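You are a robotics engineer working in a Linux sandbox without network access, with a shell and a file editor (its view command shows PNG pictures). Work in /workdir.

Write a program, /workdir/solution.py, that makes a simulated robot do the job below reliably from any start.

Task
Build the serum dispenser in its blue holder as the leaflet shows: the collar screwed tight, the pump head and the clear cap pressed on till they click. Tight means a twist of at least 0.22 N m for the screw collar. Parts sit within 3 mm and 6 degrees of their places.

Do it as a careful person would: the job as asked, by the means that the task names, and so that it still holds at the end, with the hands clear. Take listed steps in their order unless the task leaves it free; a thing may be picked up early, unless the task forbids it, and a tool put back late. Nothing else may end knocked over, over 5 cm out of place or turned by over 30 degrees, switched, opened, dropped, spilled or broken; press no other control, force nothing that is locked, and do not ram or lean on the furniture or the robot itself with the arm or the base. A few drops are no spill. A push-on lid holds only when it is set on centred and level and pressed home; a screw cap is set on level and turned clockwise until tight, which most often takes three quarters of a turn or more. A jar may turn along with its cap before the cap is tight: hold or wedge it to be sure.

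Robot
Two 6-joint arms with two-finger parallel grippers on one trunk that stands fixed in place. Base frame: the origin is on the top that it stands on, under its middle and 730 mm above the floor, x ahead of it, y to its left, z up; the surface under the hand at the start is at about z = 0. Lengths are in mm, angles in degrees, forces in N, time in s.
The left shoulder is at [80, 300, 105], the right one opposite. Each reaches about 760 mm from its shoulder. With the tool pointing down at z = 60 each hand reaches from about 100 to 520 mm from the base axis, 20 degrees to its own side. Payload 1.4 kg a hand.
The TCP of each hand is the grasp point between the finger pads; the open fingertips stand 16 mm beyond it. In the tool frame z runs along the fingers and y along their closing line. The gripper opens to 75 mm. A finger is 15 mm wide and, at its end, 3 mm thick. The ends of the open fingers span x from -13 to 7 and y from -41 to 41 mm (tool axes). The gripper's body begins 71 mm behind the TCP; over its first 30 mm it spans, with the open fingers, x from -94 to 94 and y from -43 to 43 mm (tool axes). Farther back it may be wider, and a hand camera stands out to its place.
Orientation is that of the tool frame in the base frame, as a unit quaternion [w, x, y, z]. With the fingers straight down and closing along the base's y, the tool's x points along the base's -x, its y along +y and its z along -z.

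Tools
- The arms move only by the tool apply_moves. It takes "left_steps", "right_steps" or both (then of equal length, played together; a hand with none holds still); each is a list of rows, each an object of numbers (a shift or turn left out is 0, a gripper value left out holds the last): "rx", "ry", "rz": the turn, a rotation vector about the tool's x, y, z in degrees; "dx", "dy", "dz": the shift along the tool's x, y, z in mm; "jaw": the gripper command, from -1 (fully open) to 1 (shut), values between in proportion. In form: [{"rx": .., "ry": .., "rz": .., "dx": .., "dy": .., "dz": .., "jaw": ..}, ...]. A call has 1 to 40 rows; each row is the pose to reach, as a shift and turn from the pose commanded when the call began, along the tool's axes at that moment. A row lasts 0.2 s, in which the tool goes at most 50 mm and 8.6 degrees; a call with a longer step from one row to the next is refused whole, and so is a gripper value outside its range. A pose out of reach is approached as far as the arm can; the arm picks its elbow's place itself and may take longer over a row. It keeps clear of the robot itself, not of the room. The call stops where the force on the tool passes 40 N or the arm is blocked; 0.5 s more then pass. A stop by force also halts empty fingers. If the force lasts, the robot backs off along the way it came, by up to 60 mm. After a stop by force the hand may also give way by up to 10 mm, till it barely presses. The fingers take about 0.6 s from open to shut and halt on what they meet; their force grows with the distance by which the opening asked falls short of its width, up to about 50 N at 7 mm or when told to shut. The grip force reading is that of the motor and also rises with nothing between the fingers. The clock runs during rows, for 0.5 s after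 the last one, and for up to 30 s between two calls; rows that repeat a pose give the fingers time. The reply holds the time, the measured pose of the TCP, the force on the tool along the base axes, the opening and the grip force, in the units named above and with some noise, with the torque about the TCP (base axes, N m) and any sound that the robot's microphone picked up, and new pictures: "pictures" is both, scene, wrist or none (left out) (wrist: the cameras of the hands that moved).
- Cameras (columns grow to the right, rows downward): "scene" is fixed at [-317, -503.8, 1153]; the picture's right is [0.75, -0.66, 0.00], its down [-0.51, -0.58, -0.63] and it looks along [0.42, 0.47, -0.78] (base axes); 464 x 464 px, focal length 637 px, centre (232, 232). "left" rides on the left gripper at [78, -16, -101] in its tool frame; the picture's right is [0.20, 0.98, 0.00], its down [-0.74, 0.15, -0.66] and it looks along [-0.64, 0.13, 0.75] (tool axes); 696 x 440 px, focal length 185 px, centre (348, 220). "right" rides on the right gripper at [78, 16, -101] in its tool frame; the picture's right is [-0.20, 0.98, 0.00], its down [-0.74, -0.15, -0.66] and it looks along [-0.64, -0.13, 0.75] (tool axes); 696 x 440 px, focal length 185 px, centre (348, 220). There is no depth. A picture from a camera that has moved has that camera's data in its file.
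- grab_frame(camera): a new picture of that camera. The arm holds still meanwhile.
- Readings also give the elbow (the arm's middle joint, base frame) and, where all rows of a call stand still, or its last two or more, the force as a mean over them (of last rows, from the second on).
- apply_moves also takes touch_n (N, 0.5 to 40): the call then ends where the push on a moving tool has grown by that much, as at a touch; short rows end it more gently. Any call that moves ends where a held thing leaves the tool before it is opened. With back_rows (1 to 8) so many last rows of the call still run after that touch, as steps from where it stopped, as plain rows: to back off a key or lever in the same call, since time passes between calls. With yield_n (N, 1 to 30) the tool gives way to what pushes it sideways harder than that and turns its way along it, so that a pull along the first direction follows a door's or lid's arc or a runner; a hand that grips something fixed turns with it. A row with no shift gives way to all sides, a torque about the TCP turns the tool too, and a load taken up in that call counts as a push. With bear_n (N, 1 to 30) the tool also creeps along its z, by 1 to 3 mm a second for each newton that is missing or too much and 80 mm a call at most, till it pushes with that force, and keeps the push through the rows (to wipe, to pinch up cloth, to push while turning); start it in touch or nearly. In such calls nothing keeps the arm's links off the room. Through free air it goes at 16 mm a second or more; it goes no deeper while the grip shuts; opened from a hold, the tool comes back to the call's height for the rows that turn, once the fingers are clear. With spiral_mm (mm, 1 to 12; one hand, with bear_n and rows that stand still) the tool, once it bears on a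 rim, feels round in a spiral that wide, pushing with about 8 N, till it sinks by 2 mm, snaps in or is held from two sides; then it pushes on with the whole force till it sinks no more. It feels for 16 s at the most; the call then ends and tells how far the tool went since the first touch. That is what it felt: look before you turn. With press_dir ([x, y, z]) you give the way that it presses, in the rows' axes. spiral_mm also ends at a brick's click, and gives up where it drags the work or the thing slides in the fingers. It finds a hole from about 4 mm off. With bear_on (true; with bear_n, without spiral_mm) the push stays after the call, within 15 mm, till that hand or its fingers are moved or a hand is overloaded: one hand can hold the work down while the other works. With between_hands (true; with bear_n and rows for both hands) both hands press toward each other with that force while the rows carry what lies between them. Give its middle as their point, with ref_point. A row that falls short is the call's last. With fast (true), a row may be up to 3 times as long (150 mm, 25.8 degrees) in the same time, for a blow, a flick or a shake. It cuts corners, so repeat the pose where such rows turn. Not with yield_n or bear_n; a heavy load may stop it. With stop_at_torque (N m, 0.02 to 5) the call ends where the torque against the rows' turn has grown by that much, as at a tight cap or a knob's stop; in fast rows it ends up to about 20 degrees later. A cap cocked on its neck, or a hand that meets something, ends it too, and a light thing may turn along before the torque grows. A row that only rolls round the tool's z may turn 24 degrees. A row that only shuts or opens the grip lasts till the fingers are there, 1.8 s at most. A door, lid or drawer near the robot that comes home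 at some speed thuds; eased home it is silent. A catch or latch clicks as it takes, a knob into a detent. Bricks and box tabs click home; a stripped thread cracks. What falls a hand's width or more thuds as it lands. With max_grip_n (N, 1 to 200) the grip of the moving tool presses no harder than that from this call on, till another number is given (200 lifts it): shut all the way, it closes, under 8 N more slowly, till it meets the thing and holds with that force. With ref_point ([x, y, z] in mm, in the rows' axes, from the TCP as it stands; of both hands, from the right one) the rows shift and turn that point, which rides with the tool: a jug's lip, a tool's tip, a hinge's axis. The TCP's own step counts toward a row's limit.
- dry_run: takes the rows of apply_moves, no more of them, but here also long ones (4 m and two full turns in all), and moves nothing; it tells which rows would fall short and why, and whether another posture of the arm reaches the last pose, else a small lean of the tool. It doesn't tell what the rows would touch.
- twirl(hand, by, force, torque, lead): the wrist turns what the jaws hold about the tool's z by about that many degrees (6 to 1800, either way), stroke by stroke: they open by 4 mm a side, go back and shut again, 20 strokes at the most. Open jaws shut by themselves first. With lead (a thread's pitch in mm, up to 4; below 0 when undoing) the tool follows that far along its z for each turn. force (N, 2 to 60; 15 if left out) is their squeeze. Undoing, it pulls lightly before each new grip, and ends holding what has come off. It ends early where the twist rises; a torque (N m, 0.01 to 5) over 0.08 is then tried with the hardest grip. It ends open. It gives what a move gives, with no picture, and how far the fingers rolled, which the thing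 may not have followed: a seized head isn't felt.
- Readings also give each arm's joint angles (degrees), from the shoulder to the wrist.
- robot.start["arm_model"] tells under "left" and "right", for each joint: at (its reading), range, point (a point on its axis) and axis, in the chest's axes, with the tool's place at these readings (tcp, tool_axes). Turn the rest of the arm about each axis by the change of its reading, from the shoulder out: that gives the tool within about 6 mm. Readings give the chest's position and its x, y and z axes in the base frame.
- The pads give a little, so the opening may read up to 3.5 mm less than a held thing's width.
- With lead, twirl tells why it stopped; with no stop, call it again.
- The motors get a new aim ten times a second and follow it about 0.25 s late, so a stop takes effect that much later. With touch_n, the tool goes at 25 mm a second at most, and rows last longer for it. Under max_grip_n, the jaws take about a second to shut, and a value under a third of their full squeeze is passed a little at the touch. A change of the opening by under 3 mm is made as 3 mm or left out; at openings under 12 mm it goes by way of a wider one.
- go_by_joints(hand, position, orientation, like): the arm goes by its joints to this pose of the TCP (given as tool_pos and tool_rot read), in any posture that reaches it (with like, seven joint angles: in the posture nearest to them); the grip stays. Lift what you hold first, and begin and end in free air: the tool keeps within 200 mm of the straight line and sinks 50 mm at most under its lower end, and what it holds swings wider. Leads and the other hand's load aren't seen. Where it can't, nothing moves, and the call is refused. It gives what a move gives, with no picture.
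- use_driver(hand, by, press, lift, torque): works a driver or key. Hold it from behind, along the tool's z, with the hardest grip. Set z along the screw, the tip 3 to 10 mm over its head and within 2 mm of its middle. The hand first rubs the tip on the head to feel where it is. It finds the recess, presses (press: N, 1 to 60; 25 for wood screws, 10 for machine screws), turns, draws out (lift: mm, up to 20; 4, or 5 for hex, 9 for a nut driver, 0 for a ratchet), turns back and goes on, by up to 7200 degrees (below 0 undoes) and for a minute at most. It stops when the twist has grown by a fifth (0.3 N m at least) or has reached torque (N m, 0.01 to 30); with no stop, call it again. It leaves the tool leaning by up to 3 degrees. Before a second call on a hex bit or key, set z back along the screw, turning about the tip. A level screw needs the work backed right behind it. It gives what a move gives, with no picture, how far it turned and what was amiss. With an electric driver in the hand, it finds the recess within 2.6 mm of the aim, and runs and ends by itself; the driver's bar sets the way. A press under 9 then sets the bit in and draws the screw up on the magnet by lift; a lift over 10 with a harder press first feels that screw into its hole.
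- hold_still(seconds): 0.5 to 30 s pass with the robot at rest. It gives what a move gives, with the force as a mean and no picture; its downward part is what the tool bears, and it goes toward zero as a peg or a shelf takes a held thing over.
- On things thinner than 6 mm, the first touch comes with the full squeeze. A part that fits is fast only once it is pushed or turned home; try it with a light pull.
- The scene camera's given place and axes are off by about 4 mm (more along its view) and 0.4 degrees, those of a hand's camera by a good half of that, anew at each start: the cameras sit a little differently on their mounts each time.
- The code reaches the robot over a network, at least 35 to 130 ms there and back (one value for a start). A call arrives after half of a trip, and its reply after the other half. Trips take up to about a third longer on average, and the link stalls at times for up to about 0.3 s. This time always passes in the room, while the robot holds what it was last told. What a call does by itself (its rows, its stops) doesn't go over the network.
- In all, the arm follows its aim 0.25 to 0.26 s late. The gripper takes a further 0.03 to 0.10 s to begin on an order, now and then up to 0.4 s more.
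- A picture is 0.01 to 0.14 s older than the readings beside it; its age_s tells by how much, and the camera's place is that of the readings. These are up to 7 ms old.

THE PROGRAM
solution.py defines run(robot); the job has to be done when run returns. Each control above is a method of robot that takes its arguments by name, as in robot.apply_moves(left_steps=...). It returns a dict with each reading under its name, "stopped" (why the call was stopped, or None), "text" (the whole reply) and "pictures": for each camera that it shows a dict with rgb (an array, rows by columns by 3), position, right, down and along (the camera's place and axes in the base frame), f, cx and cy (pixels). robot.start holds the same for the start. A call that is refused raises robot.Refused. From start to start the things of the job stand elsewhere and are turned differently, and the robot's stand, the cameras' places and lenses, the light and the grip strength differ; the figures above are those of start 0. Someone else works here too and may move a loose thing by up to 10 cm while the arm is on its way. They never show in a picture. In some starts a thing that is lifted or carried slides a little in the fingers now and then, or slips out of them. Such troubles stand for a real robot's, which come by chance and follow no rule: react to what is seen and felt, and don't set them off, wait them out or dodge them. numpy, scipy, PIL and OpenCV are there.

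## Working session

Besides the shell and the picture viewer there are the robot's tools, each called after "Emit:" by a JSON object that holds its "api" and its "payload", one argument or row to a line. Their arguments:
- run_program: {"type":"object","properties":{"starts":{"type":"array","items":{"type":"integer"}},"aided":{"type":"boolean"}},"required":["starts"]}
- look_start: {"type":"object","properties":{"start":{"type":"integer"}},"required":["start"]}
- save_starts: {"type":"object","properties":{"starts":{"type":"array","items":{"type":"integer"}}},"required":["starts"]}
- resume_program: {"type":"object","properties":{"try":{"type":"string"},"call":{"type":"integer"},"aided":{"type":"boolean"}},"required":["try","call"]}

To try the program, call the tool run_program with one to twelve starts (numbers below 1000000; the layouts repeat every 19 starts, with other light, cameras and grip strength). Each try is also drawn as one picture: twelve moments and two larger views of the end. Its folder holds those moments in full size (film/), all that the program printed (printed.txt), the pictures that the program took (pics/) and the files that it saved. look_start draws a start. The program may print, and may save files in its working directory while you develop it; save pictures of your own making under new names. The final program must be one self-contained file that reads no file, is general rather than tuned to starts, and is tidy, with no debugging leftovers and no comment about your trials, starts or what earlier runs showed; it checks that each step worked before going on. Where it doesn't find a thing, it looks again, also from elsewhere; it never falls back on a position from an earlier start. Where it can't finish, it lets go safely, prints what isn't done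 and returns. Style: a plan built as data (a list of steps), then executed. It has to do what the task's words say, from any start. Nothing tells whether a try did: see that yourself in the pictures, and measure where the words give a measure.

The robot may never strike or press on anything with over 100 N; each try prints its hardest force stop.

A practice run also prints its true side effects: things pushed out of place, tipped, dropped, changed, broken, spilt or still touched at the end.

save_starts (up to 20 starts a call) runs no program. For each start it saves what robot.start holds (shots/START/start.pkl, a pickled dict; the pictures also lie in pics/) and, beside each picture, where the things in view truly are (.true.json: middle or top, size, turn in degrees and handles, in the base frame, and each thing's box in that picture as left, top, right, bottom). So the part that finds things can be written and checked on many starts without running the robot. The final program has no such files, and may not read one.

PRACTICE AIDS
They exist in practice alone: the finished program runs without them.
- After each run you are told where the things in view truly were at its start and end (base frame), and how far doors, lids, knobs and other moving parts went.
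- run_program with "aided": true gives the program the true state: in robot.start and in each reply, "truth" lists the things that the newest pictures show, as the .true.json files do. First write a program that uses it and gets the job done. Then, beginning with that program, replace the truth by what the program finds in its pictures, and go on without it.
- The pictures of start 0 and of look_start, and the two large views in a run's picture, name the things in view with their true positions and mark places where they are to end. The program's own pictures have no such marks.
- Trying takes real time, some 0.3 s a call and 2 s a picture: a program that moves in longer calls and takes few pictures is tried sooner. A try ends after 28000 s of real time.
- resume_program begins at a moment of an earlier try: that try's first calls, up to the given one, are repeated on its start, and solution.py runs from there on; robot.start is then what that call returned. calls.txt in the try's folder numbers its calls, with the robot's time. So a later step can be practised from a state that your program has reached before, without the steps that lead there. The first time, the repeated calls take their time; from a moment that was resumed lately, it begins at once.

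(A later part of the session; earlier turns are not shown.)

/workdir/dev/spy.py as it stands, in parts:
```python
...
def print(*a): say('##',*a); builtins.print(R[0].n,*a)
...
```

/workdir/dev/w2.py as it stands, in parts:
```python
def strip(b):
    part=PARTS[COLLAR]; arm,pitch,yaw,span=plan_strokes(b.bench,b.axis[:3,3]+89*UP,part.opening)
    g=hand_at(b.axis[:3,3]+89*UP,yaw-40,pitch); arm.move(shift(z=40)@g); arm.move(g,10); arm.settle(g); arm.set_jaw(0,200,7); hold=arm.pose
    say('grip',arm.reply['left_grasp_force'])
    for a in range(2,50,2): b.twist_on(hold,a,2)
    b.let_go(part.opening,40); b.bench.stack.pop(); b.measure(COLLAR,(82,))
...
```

Emit:
{"api": "run_program", "payload": {
  "starts": [126,127,128,129,130,131,132,133,134,135,136,140]
}}

```text
start 126: the program ran to its end; ended at 974 s after 508 calls; force stops 0; side effects: none; picture: runs/044_start126/film.png
truly, at the start (base frame, mm): square outer case middle [169.0, 28.0, 41.0], turned -47.0 degrees; serum cartridge middle [234.0, -101.0, 44.0], turned -44.0 degrees; pump insert middle [220.0, 144.0, 23.0], turned 88.0 degrees; return spring middle [399.0, 12.0, 6.0], turned 176.0 degrees; screw collar middle [427.0, -106.0, 15.0], turned 78.0 degrees; pump head middle [469.0, -203.0, 13.0], turned 38.0 degrees; clear cap middle [356.0, 117.0, 21.0], turned 174.0 degrees; yellow hose plug middle [339.0, -285.0, 7.0], turned 180.0 degrees; black hose plug middle [293.0, -285.0, 7.0], turned 180.0 degrees; pump stand middle [280.0, 190.0, 7.0], turned -90.0 degrees; white hose plug middle [247.0, -285.0, 7.0], turned 180.0 degrees; red hose plug middle [201.0, -285.0, 7.0], turned 180.0 degrees; serum dispenser leaflet middle [571.0, 53.0, 133.0], turned -90.0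 degrees
truly, at the end (base frame, mm): square outer case middle [300.0, 0.0, 51.0], turned -90.0 degrees; pump insert middle [300.0, 0.0, 111.0], turned 66.0 degrees; screw collar middle [300.0, 0.0, 97.0], turned 125.0 degrees; pump head middle [300.0, 0.0, 131.0], turned 58.0 degrees; clear cap middle [300.0, 0.0, 128.0], turned 154.0 degrees; white hose plug middle [247.0, -285.0, 7.0], turned 180.0 degrees; black hose plug middle [293.0, -285.0, 7.0], turned 180.0 degrees; red hose plug middle [201.0, -285.0, 7.0], turned 180.0 degrees; yellow hose plug middle [339.0, -285.0, 7.0], turned 180.0 degrees; pump stand middle [280.0, 190.0, 7.0], turned -90.0 degrees; hose chart middle [597.0, -650.0, 114.0], turned -90.0 degrees
Done: find the holder and the parts.
Done: stand the case in the holder.
Done: push the cartridge into the case.
Done: press the pump insert into the cartridge.
Done: set the collar on the case's neck.
Done: screw the collar tight.
Trying again: the spring was not where it had been.
Done: set the spring over the pump's stem.
Done: press the pump head on till it clicks.
Done: press the cap on till it clicks.
Done: take the hands clear.

start 127: the program ran to its end; ended at 930 s after 500 calls; force stops 0; side effects: none; picture: runs/044_start127/film.png
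truly, at the start (base frame, mm): square outer case middle [108.0, 167.0, 41.0], turned -94.0 degrees; serum cartridge middle [210.0, 207.0, 44.0], turned 147.0 degrees; pump insert middle [347.0, 135.0, 23.0], turned -125.0 degrees; return spring middle [278.0, 271.0, 6.0], turned 71.0 degrees; screw collar middle [167.0, 8.0, 15.0], turned -130.0 degrees; pump head middle [352.0, 50.0, 13.0], turned 31.0 degrees; clear cap middle [258.0, -18.0, 21.0], turned 132.0 degrees; yellow hose plug middle [289.0, -185.0, 7.0], turned 180.0 degrees; black hose plug middle [243.0, -185.0, 7.0], turned 180.0 degrees; white hose plug middle [197.0, -185.0, 7.0], turned 180.0 degrees; pump stand middle [230.0, 290.0, 7.0], turned -90.0 degrees; serum dispenser leaflet middle [510.0, 114.0, 133.0], turned -92.0 degrees; red hose plug middle [151.0, -185.0, 7.0], turned 180.0 degrees; hose chart middle [547.0, -550.0, 114.0], turned -90.0 degrees
truly, at the end (base frame, mm): square outer case middle [250.0, 100.0, 51.0], turned -178.0 degrees; pump insert middle [250.0, 100.0, 111.0], turned -140.0 degrees; screw collar middle [250.0, 100.0, 97.0], turned -123.0 degrees; pump head middle [250.0, 100.0, 131.0], turned 57.0 degrees; clear cap middle [250.0, 100.0, 128.0], turned 147.0 degrees; pump stand middle [230.0, 290.0, 7.0], turned -90.0 degrees; black hose plug middle [243.0, -185.0, 7.0], turned 180.0 degrees; yellow hose plug middle [289.0, -185.0, 7.0], turned 180.0 degrees; white hose plug middle [197.0, -185.0, 7.0], turned 180.0 degrees; red hose plug middle [151.0, -185.0, 7.0], turned 180.0 degrees; hose chart middle [547.0, -550.0, 114.0], turned -90.0 degrees; serum dispenser leaflet middle [510.0, 114.0, 133.0], turned -92.0 degrees
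Done: find the holder and the parts.
Done: stand the case in the holder.
Done: push the cartridge into the case.
Done: press the pump insert into the cartridge.
Done: set the collar on the case's neck.
Done: screw the collar tight.
Done: set the spring over the pump's stem.
Done: press the pump head on till it clicks.
Done: press the cap on till it clicks.
Done: take the hands clear.

start 128: the program ran to its end; ended at 950 s after 498 calls; force stops 0; side effects: none; picture: runs/044_start128/film.png
truly, at the start (base frame, mm): square outer case middle [333.0, -105.0, 41.0], turned 30.0 degrees; serum cartridge middle [235.0, 119.0, 44.0], turned 92.0 degrees; pump insert middle [371.0, 58.0, 23.0], turned -145.0 degrees; return spring middle [189.0, -137.0, 6.0], turned -132.0 degrees; screw collar middle [146.0, 83.0, 15.0], turned 112.0 degrees; pump head middle [388.0, -41.0, 13.0], turned -62.0 degrees; clear cap middle [439.0, 52.0, 21.0], turned -161.0 degrees; yellow hose plug middle [339.0, -285.0, 7.0], turned 180.0 degrees; black hose plug middle [293.0, -285.0, 7.0], turned 180.0 degrees; white hose plug middle [247.0, -285.0, 7.0], turned 180.0 degrees; pump stand middle [280.0, 190.0, 7.0], turned -90.0 degrees; serum dispenser leaflet middle [579.0, 0.0, 133.0], turned -90.0 degrees
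truly, at the end (base frame, mm): square outer case middle [300.0, 0.0, 51.0], turned 90.0 degrees; pump insert middle [300.0, 0.0, 111.0], turned -158.0 degrees; screw collar middle [300.0, 0.0, 97.0], turned 79.0 degrees; pump head middle [300.0, 0.0, 131.0], turned -50.0 degrees; clear cap middle [300.0, 0.0, 128.0], turned -179.0 degrees; white hose plug middle [247.0, -285.0, 7.0], turned 180.0 degrees; red hose plug middle [201.0, -285.0, 7.0], turned 180.0 degrees; black hose plug middle [293.0, -285.0, 7.0], turned 180.0 degrees; yellow hose plug middle [339.0, -285.0, 7.0], turned 180.0 degrees; pump stand middle [280.0, 190.0, 7.0], turned -90.0 degrees; hose chart middle [597.0, -650.0, 114.0], turned -90.0 degrees
Done: find the holder and the parts.
Done: stand the case in the holder.
Done: push the cartridge into the case.
Done: press the pump insert into the cartridge.
Done: set the collar on the case's neck.
Done: screw the collar tight.
Done: set the spring over the pump's stem.
Done: press the pump head on till it clicks.
Done: press the cap on till it clicks.
Done: take the hands clear.

start 129: the program ran to its end; ended at 1011 s after 560 calls; force stops 2, the hardest at 40 N; side effects: none; picture: runs/044_start129/film.png
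truly, at the start (base frame, mm): square outer case middle [307.0, 227.0, 41.0], turned 175.0 degrees; serum cartridge middle [114.0, 107.0, 44.0], turned 76.0 degrees; pump insert middle [234.0, 203.0, 23.0], turned -179.0 degrees; return spring middle [423.0, 104.0, 6.0], turned 127.0 degrees; screw collar middle [416.0, 227.0, 15.0], turned 163.0 degrees; pump head middle [259.0, -115.0, 13.0], turned -124.0 degrees; clear cap middle [193.0, 28.0, 21.0], turned -130.0 degrees; yellow hose plug middle [339.0, -185.0, 7.0], turned 180.0 degrees; black hose plug middle [293.0, -185.0, 7.0], turned 180.0 degrees; pump stand middle [280.0, 290.0, 7.0], turned -90.0 degrees; serum dispenser leaflet middle [571.0, 86.0, 133.0], turned -93.0 degrees; hose chart middle [597.0, -550.0, 114.0], turned -90.0 degrees
truly, at the end (base frame, mm): square outer case middle [300.0, 100.0, 51.0], turned -178.0 degrees; pump insert middle [301.0, 99.0, 111.0], turned 150.0 degrees; screw collar middle [300.0, 100.0, 97.0], turned 128.0 degrees; pump head middle [300.0, 100.0, 132.0], turned -118.0 degrees; clear cap middle [300.0, 100.0, 128.0], turned -105.0 degrees; pump stand middle [280.0, 290.0, 7.0], turned -90.0 degrees; white hose plug middle [247.0, -185.0, 7.0], turned 180.0 degrees; black hose plug middle [293.0, -185.0, 7.0], turned 180.0 degrees; red hose plug middle [201.0, -185.0, 7.0], turned 180.0 degrees; yellow hose plug middle [339.0, -185.0, 7.0], turned 180.0 degrees; hose chart middle [597.0, -550.0, 114.0], turned -90.0 degrees; serum dispenser leaflet middle [571.0, 86.0, 133.0], turned -93.0 degrees
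Done: find the holder and the parts.
Done: stand the case in the holder.
Done: push the cartridge into the case.
Done: press the pump insert into the cartridge.
Done: set the collar on the case's neck.
Done: screw the collar tight.
Done: set the spring over the pump's stem.
Trying again: the pump head was not where it had been.
Done: press the pump head on till it clicks.
Done: press the cap on till it clicks.
Done: take the hands clear.

start 130: the program ran to its end; ended at 991 s after 524 calls; force stops 0; side effects: none; picture: runs/044_start130/film.png
truly, at the start (base frame, mm): square outer case middle [101.0, 144.0, 41.0], turned -113.0 degrees; serum cartridge middle [282.0, -18.0, 44.0], turned -138.0 degrees; pump insert middle [390.0, 22.0, 23.0], turned -54.0 degrees; return spring middle [293.0, 225.0, 6.0], turned 169.0 degrees; screw collar middle [183.0, -58.0, 15.0], turned 147.0 degrees; pump head middle [335.0, 185.0, 13.0], turned -9.0 degrees; clear cap middle [336.0, -111.0, 21.0], turned -148.0 degrees; yellow hose plug middle [339.0, -185.0, 7.0], turned 180.0 degrees; black hose plug middle [293.0, -185.0, 7.0], turned 180.0 degrees; pump stand middle [280.0, 290.0, 7.0], turned -90.0 degrees; white hose plug middle [247.0, -185.0, 7.0], turned 180.0 degrees; red hose plug middle [201.0, -185.0, 7.0], turned 180.0 degrees; serum dispenser leaflet middle [554.0, 90.0, 133.0], turned -84.0 degrees; hose chart middle [597.0, -550.0, 114.0], turned -90.0 degrees
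truly, at the end (base frame, mm): square outer case middle [300.0, 100.0, 51.0], turned -90.0 degrees; pump insert middle [300.0, 101.0, 111.0], turned -55.0 degrees; screw collar middle [300.0, 100.0, 97.0], turned 170.0 degrees; pump head middle [300.0, 101.0, 131.0], turned -16.0 degrees; clear cap middle [300.0, 100.0, 128.0], turned -131.0 degrees; pump stand middle [280.0, 290.0, 7.0], turned -90.0 degrees; white hose plug middle [247.0, -185.0, 7.0], turned 180.0 degrees; red hose plug middle [201.0, -185.0, 7.0], turned 180.0 degrees; black hose plug middle [293.0, -185.0, 7.0], turned 180.0 degrees; yellow hose plug middle [339.0, -185.0, 7.0], turned 180.0 degrees; hose chart middle [597.0, -550.0, 114.0], turned -90.0 degrees; serum dispenser leaflet middle [554.0, 90.0, 133.0], turned -84.0 degrees
Done: find the holder and the parts.
Done: stand the case in the holder.
Done: push the cartridge into the case.
Done: press the pump insert into the cartridge.
Done: set the collar on the case's neck.
Done: screw the collar tight.
Done: set the spring over the pump's stem.
Done: press the pump head on till it clicks.
Done: press the cap on till it clicks.
Done: take the hands clear.

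start 131: the program ran to its end; ended at 996 s after 514 calls; force stops 0; side effects: none; picture: runs/044_start131/film.png
truly, at the start (base frame, mm): square outer case middle [84.0, 158.0, 41.0], turned -8.0 degrees; serum cartridge middle [317.0, -137.0, 44.0], turned -113.0 degrees; pump insert middle [375.0, 18.0, 23.0], turned 106.0 degrees; screw collar middle [182.0, -28.0, 15.0], turned -149.0 degrees; pump head middle [322.0, 135.0, 13.0], turned -161.0 degrees; clear cap middle [405.0, 113.0, 21.0], turned -56.0 degrees; yellow hose plug middle [339.0, -285.0, 7.0], turned 180.0 degrees; black hose plug middle [293.0, -285.0, 7.0], turned 180.0 degrees; white hose plug middle [247.0, -285.0, 7.0], turned 180.0 degrees; pump stand middle [280.0, 190.0, 7.0], turned -90.0 degrees; red hose plug middle [201.0, -285.0, 7.0], turned 180.0 degrees; serum dispenser leaflet middle [575.0, -42.0, 133.0], turned -92.0 degrees
truly, at the end (base frame, mm): square outer case middle [300.0, 0.0, 51.0], turned 1.0 degrees; pump insert middle [300.0, 0.0, 111.0], turned 102.0 degrees; screw collar middle [300.0, 0.0, 97.0], turned 179.0 degrees; pump head middle [300.0, 0.0, 131.0], turned -167.0 degrees; clear cap middle [300.0, 0.0, 128.0], turned -78.0 degrees; white hose plug middle [247.0, -285.0, 7.0], turned 180.0 degrees; black hose plug middle [293.0, -285.0, 7.0], turned 180.0 degrees; red hose plug middle [201.0, -285.0, 7.0], turned 180.0 degrees; yellow hose plug middle [339.0, -285.0, 7.0], turned 180.0 degrees; pump stand middle [280.0, 190.0, 7.0], turned -90.0 degrees; hose chart middle [597.0, -650.0, 114.0], turned -90.0 degrees
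Done: find the holder and the parts.
Trying again: the left hand fell short of its goal.
Done: stand the case in the holder.
Done: push the cartridge into the case.
Done: press the pump insert into the cartridge.
Done: set the collar on the case's neck.
Done: screw the collar tight.
Done: set the spring over the pump's stem.
Done: press the pump head on till it clicks.
Done: press the cap on till it clicks.
Done: take the hands clear.

start 132: the program ran to its end; ended at 829 s after 461 calls; force stops 0; side effects: none; picture: runs/044_start132/film.png
truly, at the start (base frame, mm): square outer case middle [285.0, 153.0, 41.0], turned 146.0 degrees; serum cartridge middle [377.0, 90.0, 44.0], turned 51.0 degrees; pump insert middle [167.0, 463.0, 23.0], turned -178.0 degrees; return spring middle [356.0, 204.0, 6.0], turned 2.0 degrees; screw collar middle [170.0, 380.0, 15.0], turned 95.0 degrees; pump head middle [82.0, 152.0, 13.0], turned 110.0 degrees; clear cap middle [332.0, 415.0, 21.0], turned -109.0 degrees; pump stand middle [280.0, 490.0, 7.0], turned -90.0 degrees; hose chart middle [597.0, -350.0, 114.0], turned -90.0 degrees; yellow hose plug middle [339.0, 15.0, 7.0], turned 180.0 degrees; black hose plug middle [293.0, 15.0, 7.0], turned 180.0 degrees; white hose plug middle [247.0, 15.0, 7.0], turned 180.0 degrees; red hose plug middle [201.0, 15.0, 7.0], turned 180.0 degrees
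truly, at the end (base frame, mm): square outer case middle [300.0, 300.0, 51.0], turned -180.0 degrees; pump insert middle [300.0, 299.0, 111.0], turned 103.0 degrees; screw collar middle [300.0, 300.0, 97.0], turned -1.0 degrees; pump head middle [300.0, 299.0, 131.0], turned 154.0 degrees; clear cap middle [300.0, 300.0, 128.0], turned -133.0 degrees; red hose plug middle [201.0, 15.0, 7.0], turned 180.0 degrees; white hose plug middle [247.0, 15.0, 7.0], turned 180.0 degrees; black hose plug middle [293.0, 15.0, 7.0], turned 180.0 degrees; yellow hose plug middle [339.0, 15.0, 7.0], turned 180.0 degrees; hose chart middle [597.0, -350.0, 114.0], turned -90.0 degrees; pump stand middle [280.0, 490.0, 7.0], turned -90.0 degrees; serum dispenser leaflet middle [579.0, 300.0, 133.0], turned -90.0 degrees
Done: find the holder and the parts.
Done: stand the case in the holder.
Done: push the cartridge into the case.
Done: press the pump insert into the cartridge.
Done: set the collar on the case's neck.
Done: screw the collar tight.
Done: set the spring over the pump's stem.
Done: press the pump head on till it clicks.
Done: press the cap on till it clicks.
Done: take the hands clear.

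start 133: the program ran to its end; ended at 835 s after 471 calls; force stops 0; side effects: none; picture: runs/044_start133/film.png
truly, at the start (base frame, mm): square outer case middle [242.0, 213.0, 41.0], turned -89.0 degrees; serum cartridge middle [118.0, 113.0, 44.0], turned 7.0 degrees; pump insert middle [361.0, 222.0, 23.0], turned 62.0 degrees; return spring middle [393.0, 171.0, 6.0], turned -150.0 degrees; screw collar middle [144.0, -23.0, 15.0], turned -16.0 degrees; pump head middle [175.0, 184.0, 13.0], turned 78.0 degrees; clear cap middle [277.0, -43.0, 21.0], turned 34.0 degrees; yellow hose plug middle [289.0, -185.0, 7.0], turned 180.0 degrees; black hose plug middle [243.0, -185.0, 7.0], turned 180.0 degrees; white hose plug middle [197.0, -185.0, 7.0], turned 180.0 degrees; pump stand middle [230.0, 290.0, 7.0], turned -90.0 degrees; red hose plug middle [151.0, -185.0, 7.0], turned 180.0 degrees; serum dispenser leaflet middle [523.0, 107.0, 133.0], turned -89.0 degrees; hose chart middle [547.0, -550.0, 114.0], turned -90.0 degrees
truly, at the end (base frame, mm): square outer case middle [250.0, 100.0, 51.0], turned 180.0 degrees; screw collar middle [250.0, 100.0, 97.0], turned 2.0 degrees; pump head middle [250.0, 100.0, 131.0], turned 17.0 degrees; clear cap middle [250.0, 100.0, 128.0], turned 45.0 degrees; pump stand middle [230.0, 290.0, 7.0], turned -90.0 degrees; black hose plug middle [243.0, -185.0, 7.0], turned 180.0 degrees; yellow hose plug middle [289.0, -185.0, 7.0], turned 180.0 degrees; white hose plug middle [197.0, -185.0, 7.0], turned 180.0 degrees; red hose plug middle [151.0, -185.0, 7.0], turned 180.0 degrees; hose chart middle [547.0, -550.0, 114.0], turned -90.0 degrees; serum dispenser leaflet middle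 [523.0, 107.0, 133.0], turned -89.0 degrees
Done: find the holder and the parts.
Done: stand the case in the holder.
Done: push the cartridge into the case.
Done: press the pump insert into the cartridge.
Done: set the collar on the case's neck.
Done: screw the collar tight.
Done: set the spring over the pump's stem.
Done: press the pump head on till it clicks.
Done: press the cap on till it clicks.
Done: take the hands clear.

start 134: the program ran to its end; ended at 916 s after 488 calls; force stops 0; side effects: none; picture: runs/044_start134/film.png
truly, at the start (base frame, mm): square outer case middle [388.0, 78.0, 41.0], turned 54.0 degrees; serum cartridge middle [410.0, -61.0, 44.0], turned 174.0 degrees; pump insert middle [114.0, 127.0, 23.0], turned -38.0 degrees; return spring middle [430.0, 8.0, 6.0], turned -123.0 degrees; screw collar middle [138.0, 22.0, 15.0], turned 52.0 degrees; pump head middle [206.0, 18.0, 13.0], turned 125.0 degrees; clear cap middle [156.0, -62.0, 21.0], turned -29.0 degrees; yellow hose plug middle [339.0, -285.0, 7.0], turned 180.0 degrees; black hose plug middle [293.0, -285.0, 7.0], turned 180.0 degrees; pump stand middle [280.0, 190.0, 7.0], turned -90.0 degrees; white hose plug middle [247.0, -285.0, 7.0], turned 180.0 degrees; red hose plug middle [201.0, -285.0, 7.0], turned 180.0 degrees; serum dispenser leaflet middle [572.0, -19.0, 133.0], turned -92.0 degrees
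truly, at the end (base frame, mm): square outer case middle [300.0, 0.0, 51.0], turned -1.0 degrees; pump insert middle [300.0, 0.0, 111.0], turned -71.0 degrees; return spring middle [301.0, 0.0, 120.0], turned -131.0 degrees; screw collar middle [300.0, 0.0, 97.0], turned 50.0 degrees; pump head middle [300.0, 0.0, 131.0], turned 102.0 degrees; clear cap middle [300.0, 0.0, 128.0], turned -46.0 degrees; white hose plug middle [247.0, -285.0, 7.0], turned 180.0 degrees; red hose plug middle [201.0, -285.0, 7.0], turned 180.0 degrees; black hose plug middle [293.0, -285.0, 7.0], turned 180.0 degrees; yellow hose plug middle [339.0, -285.0, 7.0], turned 180.0 degrees; pump stand middle [280.0, 190.0, 7.0], turned -90.0 degrees; hose chart middle [597.0, -650.0, 114.0], turned -90.0 degrees
Done: find the holder and the parts.
Done: stand the case in the holder.
Done: push the cartridge into the case.
Done: press the pump insert into the cartridge.
Done: set the collar on the case's neck.
Done: screw the collar tight.
Done: set the spring over the pump's stem.
Done: press the pump head on till it clicks.
Done: press the cap on till it clicks.
Done: take the hands clear.

start 135: the program ran to its end; ended at 947 s after 514 calls; force stops 0; side effects: none; picture: runs/044_start135/film.png
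truly, at the start (base frame, mm): square outer case middle [241.0, -112.0, 41.0], turned 166.0 degrees; serum cartridge middle [190.0, -7.0, 44.0], turned -76.0 degrees; pump insert middle [381.0, 175.0, 23.0], turned -82.0 degrees; return spring middle [303.0, -111.0, 6.0], turned -69.0 degrees; screw collar middle [398.0, -15.0, 15.0], turned 21.0 degrees; pump head middle [348.0, -140.0, 13.0], turned 169.0 degrees; clear cap middle [247.0, 119.0, 21.0], turned -89.0 degrees; yellow hose plug middle [339.0, -285.0, 7.0], turned 180.0 degrees; black hose plug middle [293.0, -285.0, 7.0], turned 180.0 degrees; pump stand middle [280.0, 190.0, 7.0], turned -90.0 degrees; white hose plug middle [247.0, -285.0, 7.0], turned 180.0 degrees; serum dispenser leaflet middle [551.0, 76.0, 133.0], turned -94.0 degrees
truly, at the end (base frame, mm): square outer case middle [300.0, 0.0, 51.0], turned -180.0 degrees; serum cartridge middle [300.0, -1.0, 58.0], turned -93.0 degrees; pump insert middle [300.0, -1.0, 111.0], turned -116.0 degrees; return spring middle [300.0, 0.0, 120.0], turned -57.0 degrees; screw collar middle [300.0, 0.0, 97.0], turned 4.0 degrees; pump head middle [300.0, -1.0, 131.0], turned -176.0 degrees; clear cap middle [300.0, 0.0, 128.0], turned -104.0 degrees; white hose plug middle [247.0, -285.0, 7.0], turned 180.0 degrees; black hose plug middle [293.0, -285.0, 7.0], turned 180.0 degrees; red hose plug middle [201.0, -285.0, 7.0], turned 180.0 degrees; yellow hose plug middle [339.0, -285.0, 7.0], turned 180.0 degrees; pump stand middle [280.0, 190.0, 7.0], turned -90.0 degrees; hose chart middle [597.0, -650.0, 114.0], turned -90.0 degrees; serum dispenser leaflet middle [551.0, 76.0, 133.0], turned -94.0 degrees
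Done: find the holder and the parts.
Done: stand the case in the holder.
Done: push the cartridge into the case.
Done: press the pump insert into the cartridge.
Done: set the collar on the case's neck.
Done: screw the collar tight.
Done: set the spring over the pump's stem.
Trying again: the pump head was not where it had been.
Done: press the pump head on till it clicks.
Done: press the cap on till it clicks.
Done: take the hands clear.

start 136: the program ran to its end; ended at 1586 s after 741 calls; force stops 1, the hardest at 40 N; side effects: none; picture: runs/044_start136/film.png
truly, at the start (base frame, mm): square outer case middle [319.0, 289.0, 41.0], turned -23.0 degrees; serum cartridge middle [425.0, -31.0, 44.0], turned -170.0 degrees; pump insert middle [378.0, 174.0, 23.0], turned -101.0 degrees; screw collar middle [224.0, 266.0, 15.0], turned -8.0 degrees; pump head middle [247.0, 134.0, 13.0], turned 107.0 degrees; clear cap middle [397.0, -161.0, 21.0], turned -140.0 degrees; yellow hose plug middle [339.0, -285.0, 7.0], turned 180.0 degrees; black hose plug middle [293.0, -285.0, 7.0], turned 180.0 degrees; pump stand middle [280.0, 190.0, 7.0], turned -90.0 degrees; white hose plug middle [247.0, -285.0, 7.0], turned 180.0 degrees; red hose plug middle [201.0, -285.0, 7.0], turned 180.0 degrees; serum dispenser leaflet middle [578.0, -43.0, 133.0], turned -91.0 degrees
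truly, at the end (base frame, mm): square outer case middle [300.0, 0.0, 51.0], turned 90.0 degrees; pump insert middle [300.0, 0.0, 111.0], turned 55.0 degrees; return spring middle [300.0, -1.0, 120.0], turned 62.0 degrees; screw collar middle [300.0, 0.0, 97.0], turned -104.0 degrees; pump head middle [300.0, 0.0, 131.0], turned 91.0 degrees; clear cap middle [300.0, 0.0, 128.0], turned -111.0 degrees; white hose plug middle [247.0, -285.0, 7.0], turned 180.0 degrees; black hose plug middle [293.0, -285.0, 7.0], turned 180.0 degrees; red hose plug middle [201.0, -285.0, 7.0], turned 180.0 degrees; yellow hose plug middle [339.0, -285.0, 7.0], turned 180.0 degrees; pump stand middle [280.0, 190.0, 7.0], turned -90.0 degrees; hose chart middle [597.0, -650.0, 114.0], turned -90.0 degrees
Done: find the holder and the parts.
Trying again: the case has slipped out of the fingers.
Done: stand the case in the holder.
Done: push the cartridge into the case.
Trying again: the pump insert was not where it had been.
Done: press the pump insert into the cartridge.
Done: set the collar on the case's neck.
Done: screw the collar tight.
Done: set the spring over the pump's stem.
Done: press the pump head on till it clicks.
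Done: press the cap on till it clicks.
Done: take the hands clear.

start 140: the program ran to its end; ended at 921 s after 490 calls; force stops 0; side effects: none; picture: runs/044_start140/film.png
truly, at the start (base frame, mm): square outer case middle [355.0, 355.0, 41.0], turned -46.0 degrees; serum cartridge middle [164.0, 143.0, 44.0], turned 137.0 degrees; pump insert middle [240.0, -10.0, 23.0], turned -77.0 degrees; return spring middle [399.0, 25.0, 6.0], turned 28.0 degrees; screw collar middle [254.0, -84.0, 15.0], turned 179.0 degrees; pump head middle [379.0, -98.0, 13.0], turned 90.0 degrees; clear cap middle [148.0, -106.0, 21.0], turned -32.0 degrees; yellow hose plug middle [339.0, -185.0, 7.0], turned 180.0 degrees; black hose plug middle [293.0, -185.0, 7.0], turned 180.0 degrees; pump stand middle [280.0, 290.0, 7.0], turned -90.0 degrees; white hose plug middle [247.0, -185.0, 7.0], turned 180.0 degrees; serum dispenser leaflet middle [537.0, 126.0, 133.0], turned -90.0 degrees; red hose plug middle [201.0, -185.0, 7.0], turned 180.0 degrees; hose chart middle [597.0, -550.0, 114.0], turned -90.0 degrees
truly, at the end (base frame, mm): square outer case middle [300.0, 100.0, 51.0], turned -90.0 degrees; pump insert middle [300.0, 99.0, 111.0], turned -58.0 degrees; screw collar middle [300.0, 100.0, 97.0], turned -164.0 degrees; pump head middle [300.0, 99.0, 131.0], turned 104.0 degrees; clear cap middle [300.0, 100.0, 128.0], turned 6.0 degrees; pump stand middle [280.0, 290.0, 7.0], turned -90.0 degrees; white hose plug middle [247.0, -185.0, 7.0], turned 180.0 degrees; red hose plug middle [201.0, -185.0, 7.0], turned 180.0 degrees; black hose plug middle [293.0, -185.0, 7.0], turned 180.0 degrees; yellow hose plug middle [339.0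, -185.0, 7.0], turned 180.0 degrees; hose chart middle [597.0, -550.0, 114.0], turned -90.0 degrees; serum dispenser leaflet middle [537.0, 126.0, 133.0], turned -90.0 degrees
Done: find the holder and the parts.
Done: stand the case in the holder.
Done: push the cartridge into the case.
Done: press the pump insert into the cartridge.
Done: set the collar on the case's neck.
Done: screw the collar tight.
Done: set the spring over the pump's stem.
Done: press the pump head on till it clicks.
Done: press the cap on till it clicks.
Done: take the hands clear.
```

```bash
cd /workdir; cmp solution.py dev/final_044.py && echo same; for d in runs/044_start129 runs/044_start136; do python3 - $d <<'E'
import sys
d=sys.argv[1]
L=[l.split() for l in open(d+'/calls.txt') if l.strip() and l.split()[0].isdigit()]
out=[];n=0
for l in L:
    if 'grab' in l[3]:
        if n>7: out.append(f'{n}->g{l[0]}')
        n=0
    else: n+=1
print(d,out); print([' '.join(l) for l in L if len(l)>4][:10])
E
done; sed -n '478,515p' runs/044_start129/calls.txt | awk '{printf "%s:%s:%s ", $1,$2,substr($4,1,1)}'; grep -v "^Done" runs/044_start129/printed.txt runs/044_start136/printed.txt
```

```text
same
runs/044_start129 ['13->g91', '26->g149', '19->g169', '18->g214', '13->g258', '87->g346', '11->g392', '18->g471', '20->g492', '16->g557']
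[]
runs/044_start136 ['20->g117', '18->g149', '9->g186', '24->g246', '19->g266', '21->g355', '19->g388', '17->g419', '19->g466', '13->g520', '77->g598', '8->g640', '13->g692', '14->g738']
[]
478:859.6:a 479:860.5:a 480:861.5:a 481:862.5:a 482:863.5:a 483:864.5:a 484:865.5:a 485:866.4:a 486:867.4:a 487:868.4:a 488:869.6:a 489:870.8:a 490:872.2:a 491:873.8:a 492:873.9:g 493:879.0:a 494:881.0:a 495:882.8:a 496:883.8:a 497:883.9:g 498:885.4:a 499:885.5:g 500:887.4:a 501:887.5:g 502:890.0:a 503:892.4:a 504:894.7:a 505:897.1:a 506:899.5:a 507:902.1:a 508:902.2:g 509:904.8:a 510:904.9:g 511:910.6:a 512:911.8:a 513:914.4:a 514:915.4:a 515:916.4:a runs/044_start129/printed.txt:Trying again: the pump head was not where it had been.
runs/044_start136/printed.txt:Trying again: the case has slipped out of the fingers.
runs/044_start136/printed.txt:Trying again: the pump insert was not where it had been.
```

View /workdir/runs/044_start129/film.png

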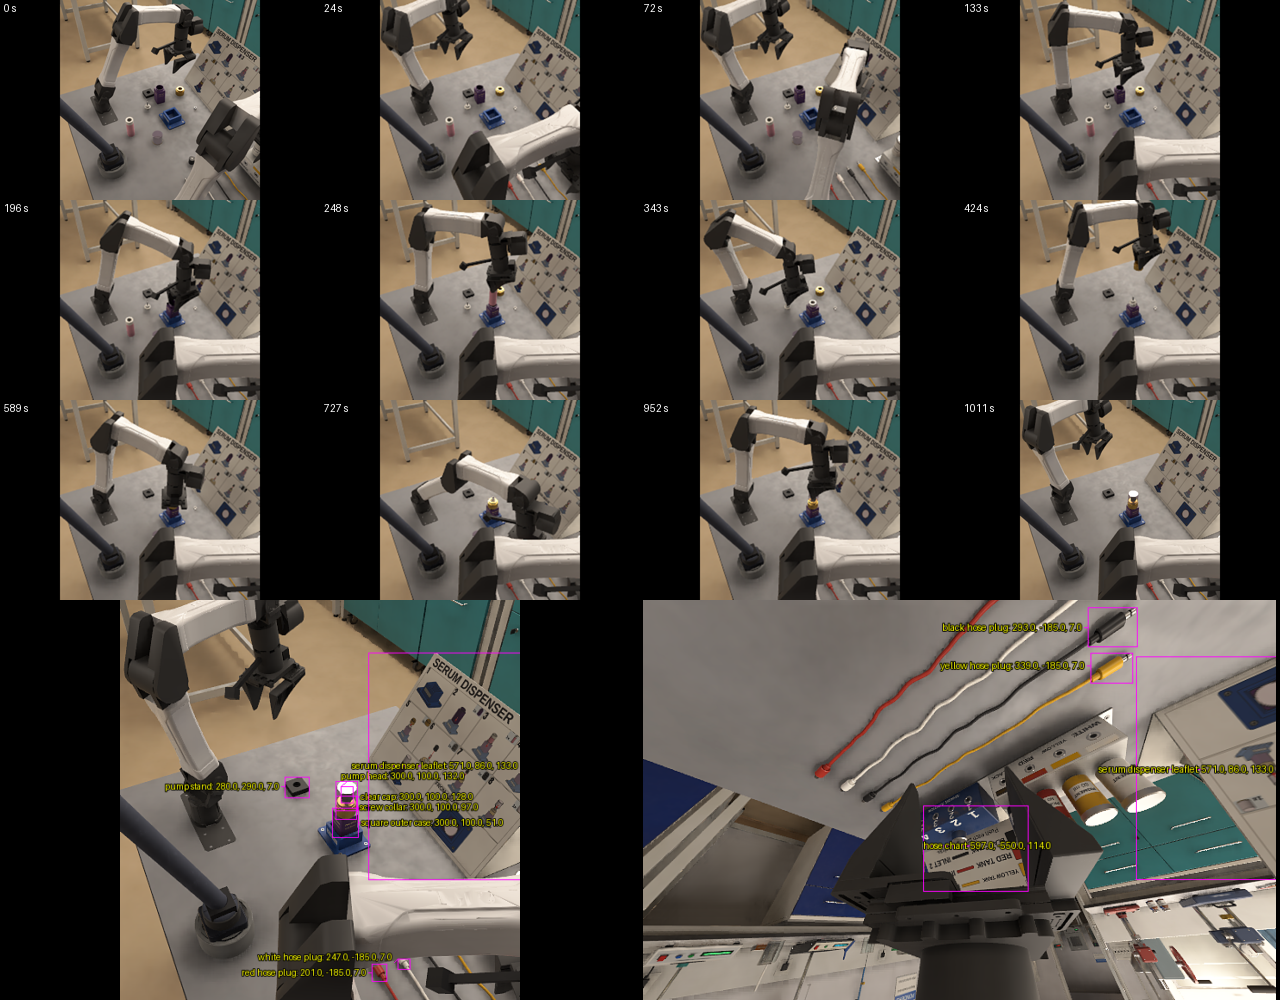

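View /workdir/runs/044_start136/film.png

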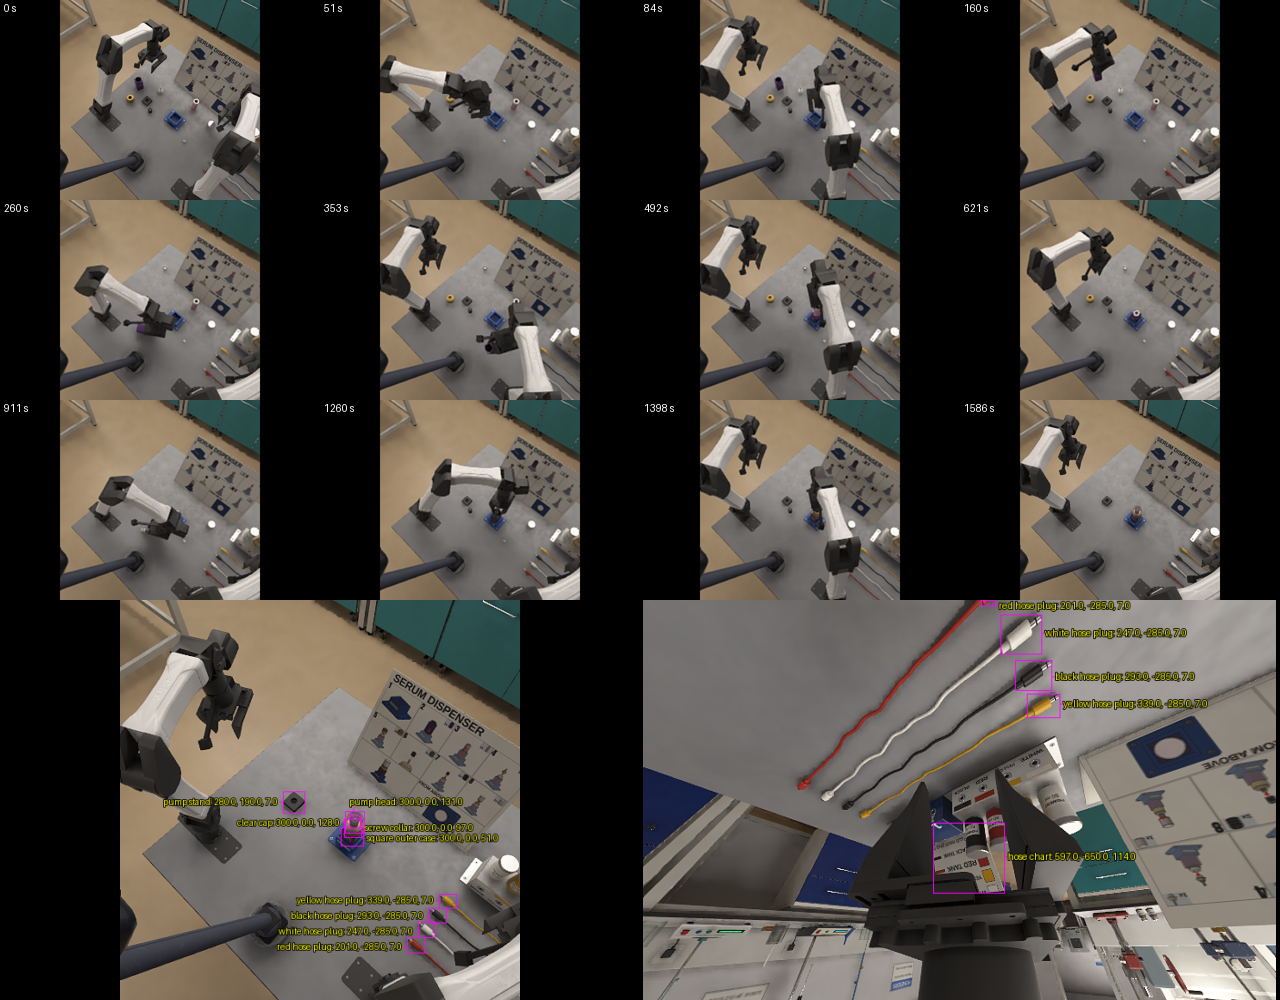

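```bash
cd /workdir && cmp solution.py dev/final_044.py && echo "identical to tested build" && python3 -c "import ast;ast.parse(open('solution.py').read());print('parses')" && wc -l solution.py && grep -nE "open\(|pickle|truth|\.save\(|imwrite|imread" solution.py | head
```

```text
identical to tested build
parses
1760 solution.py
```

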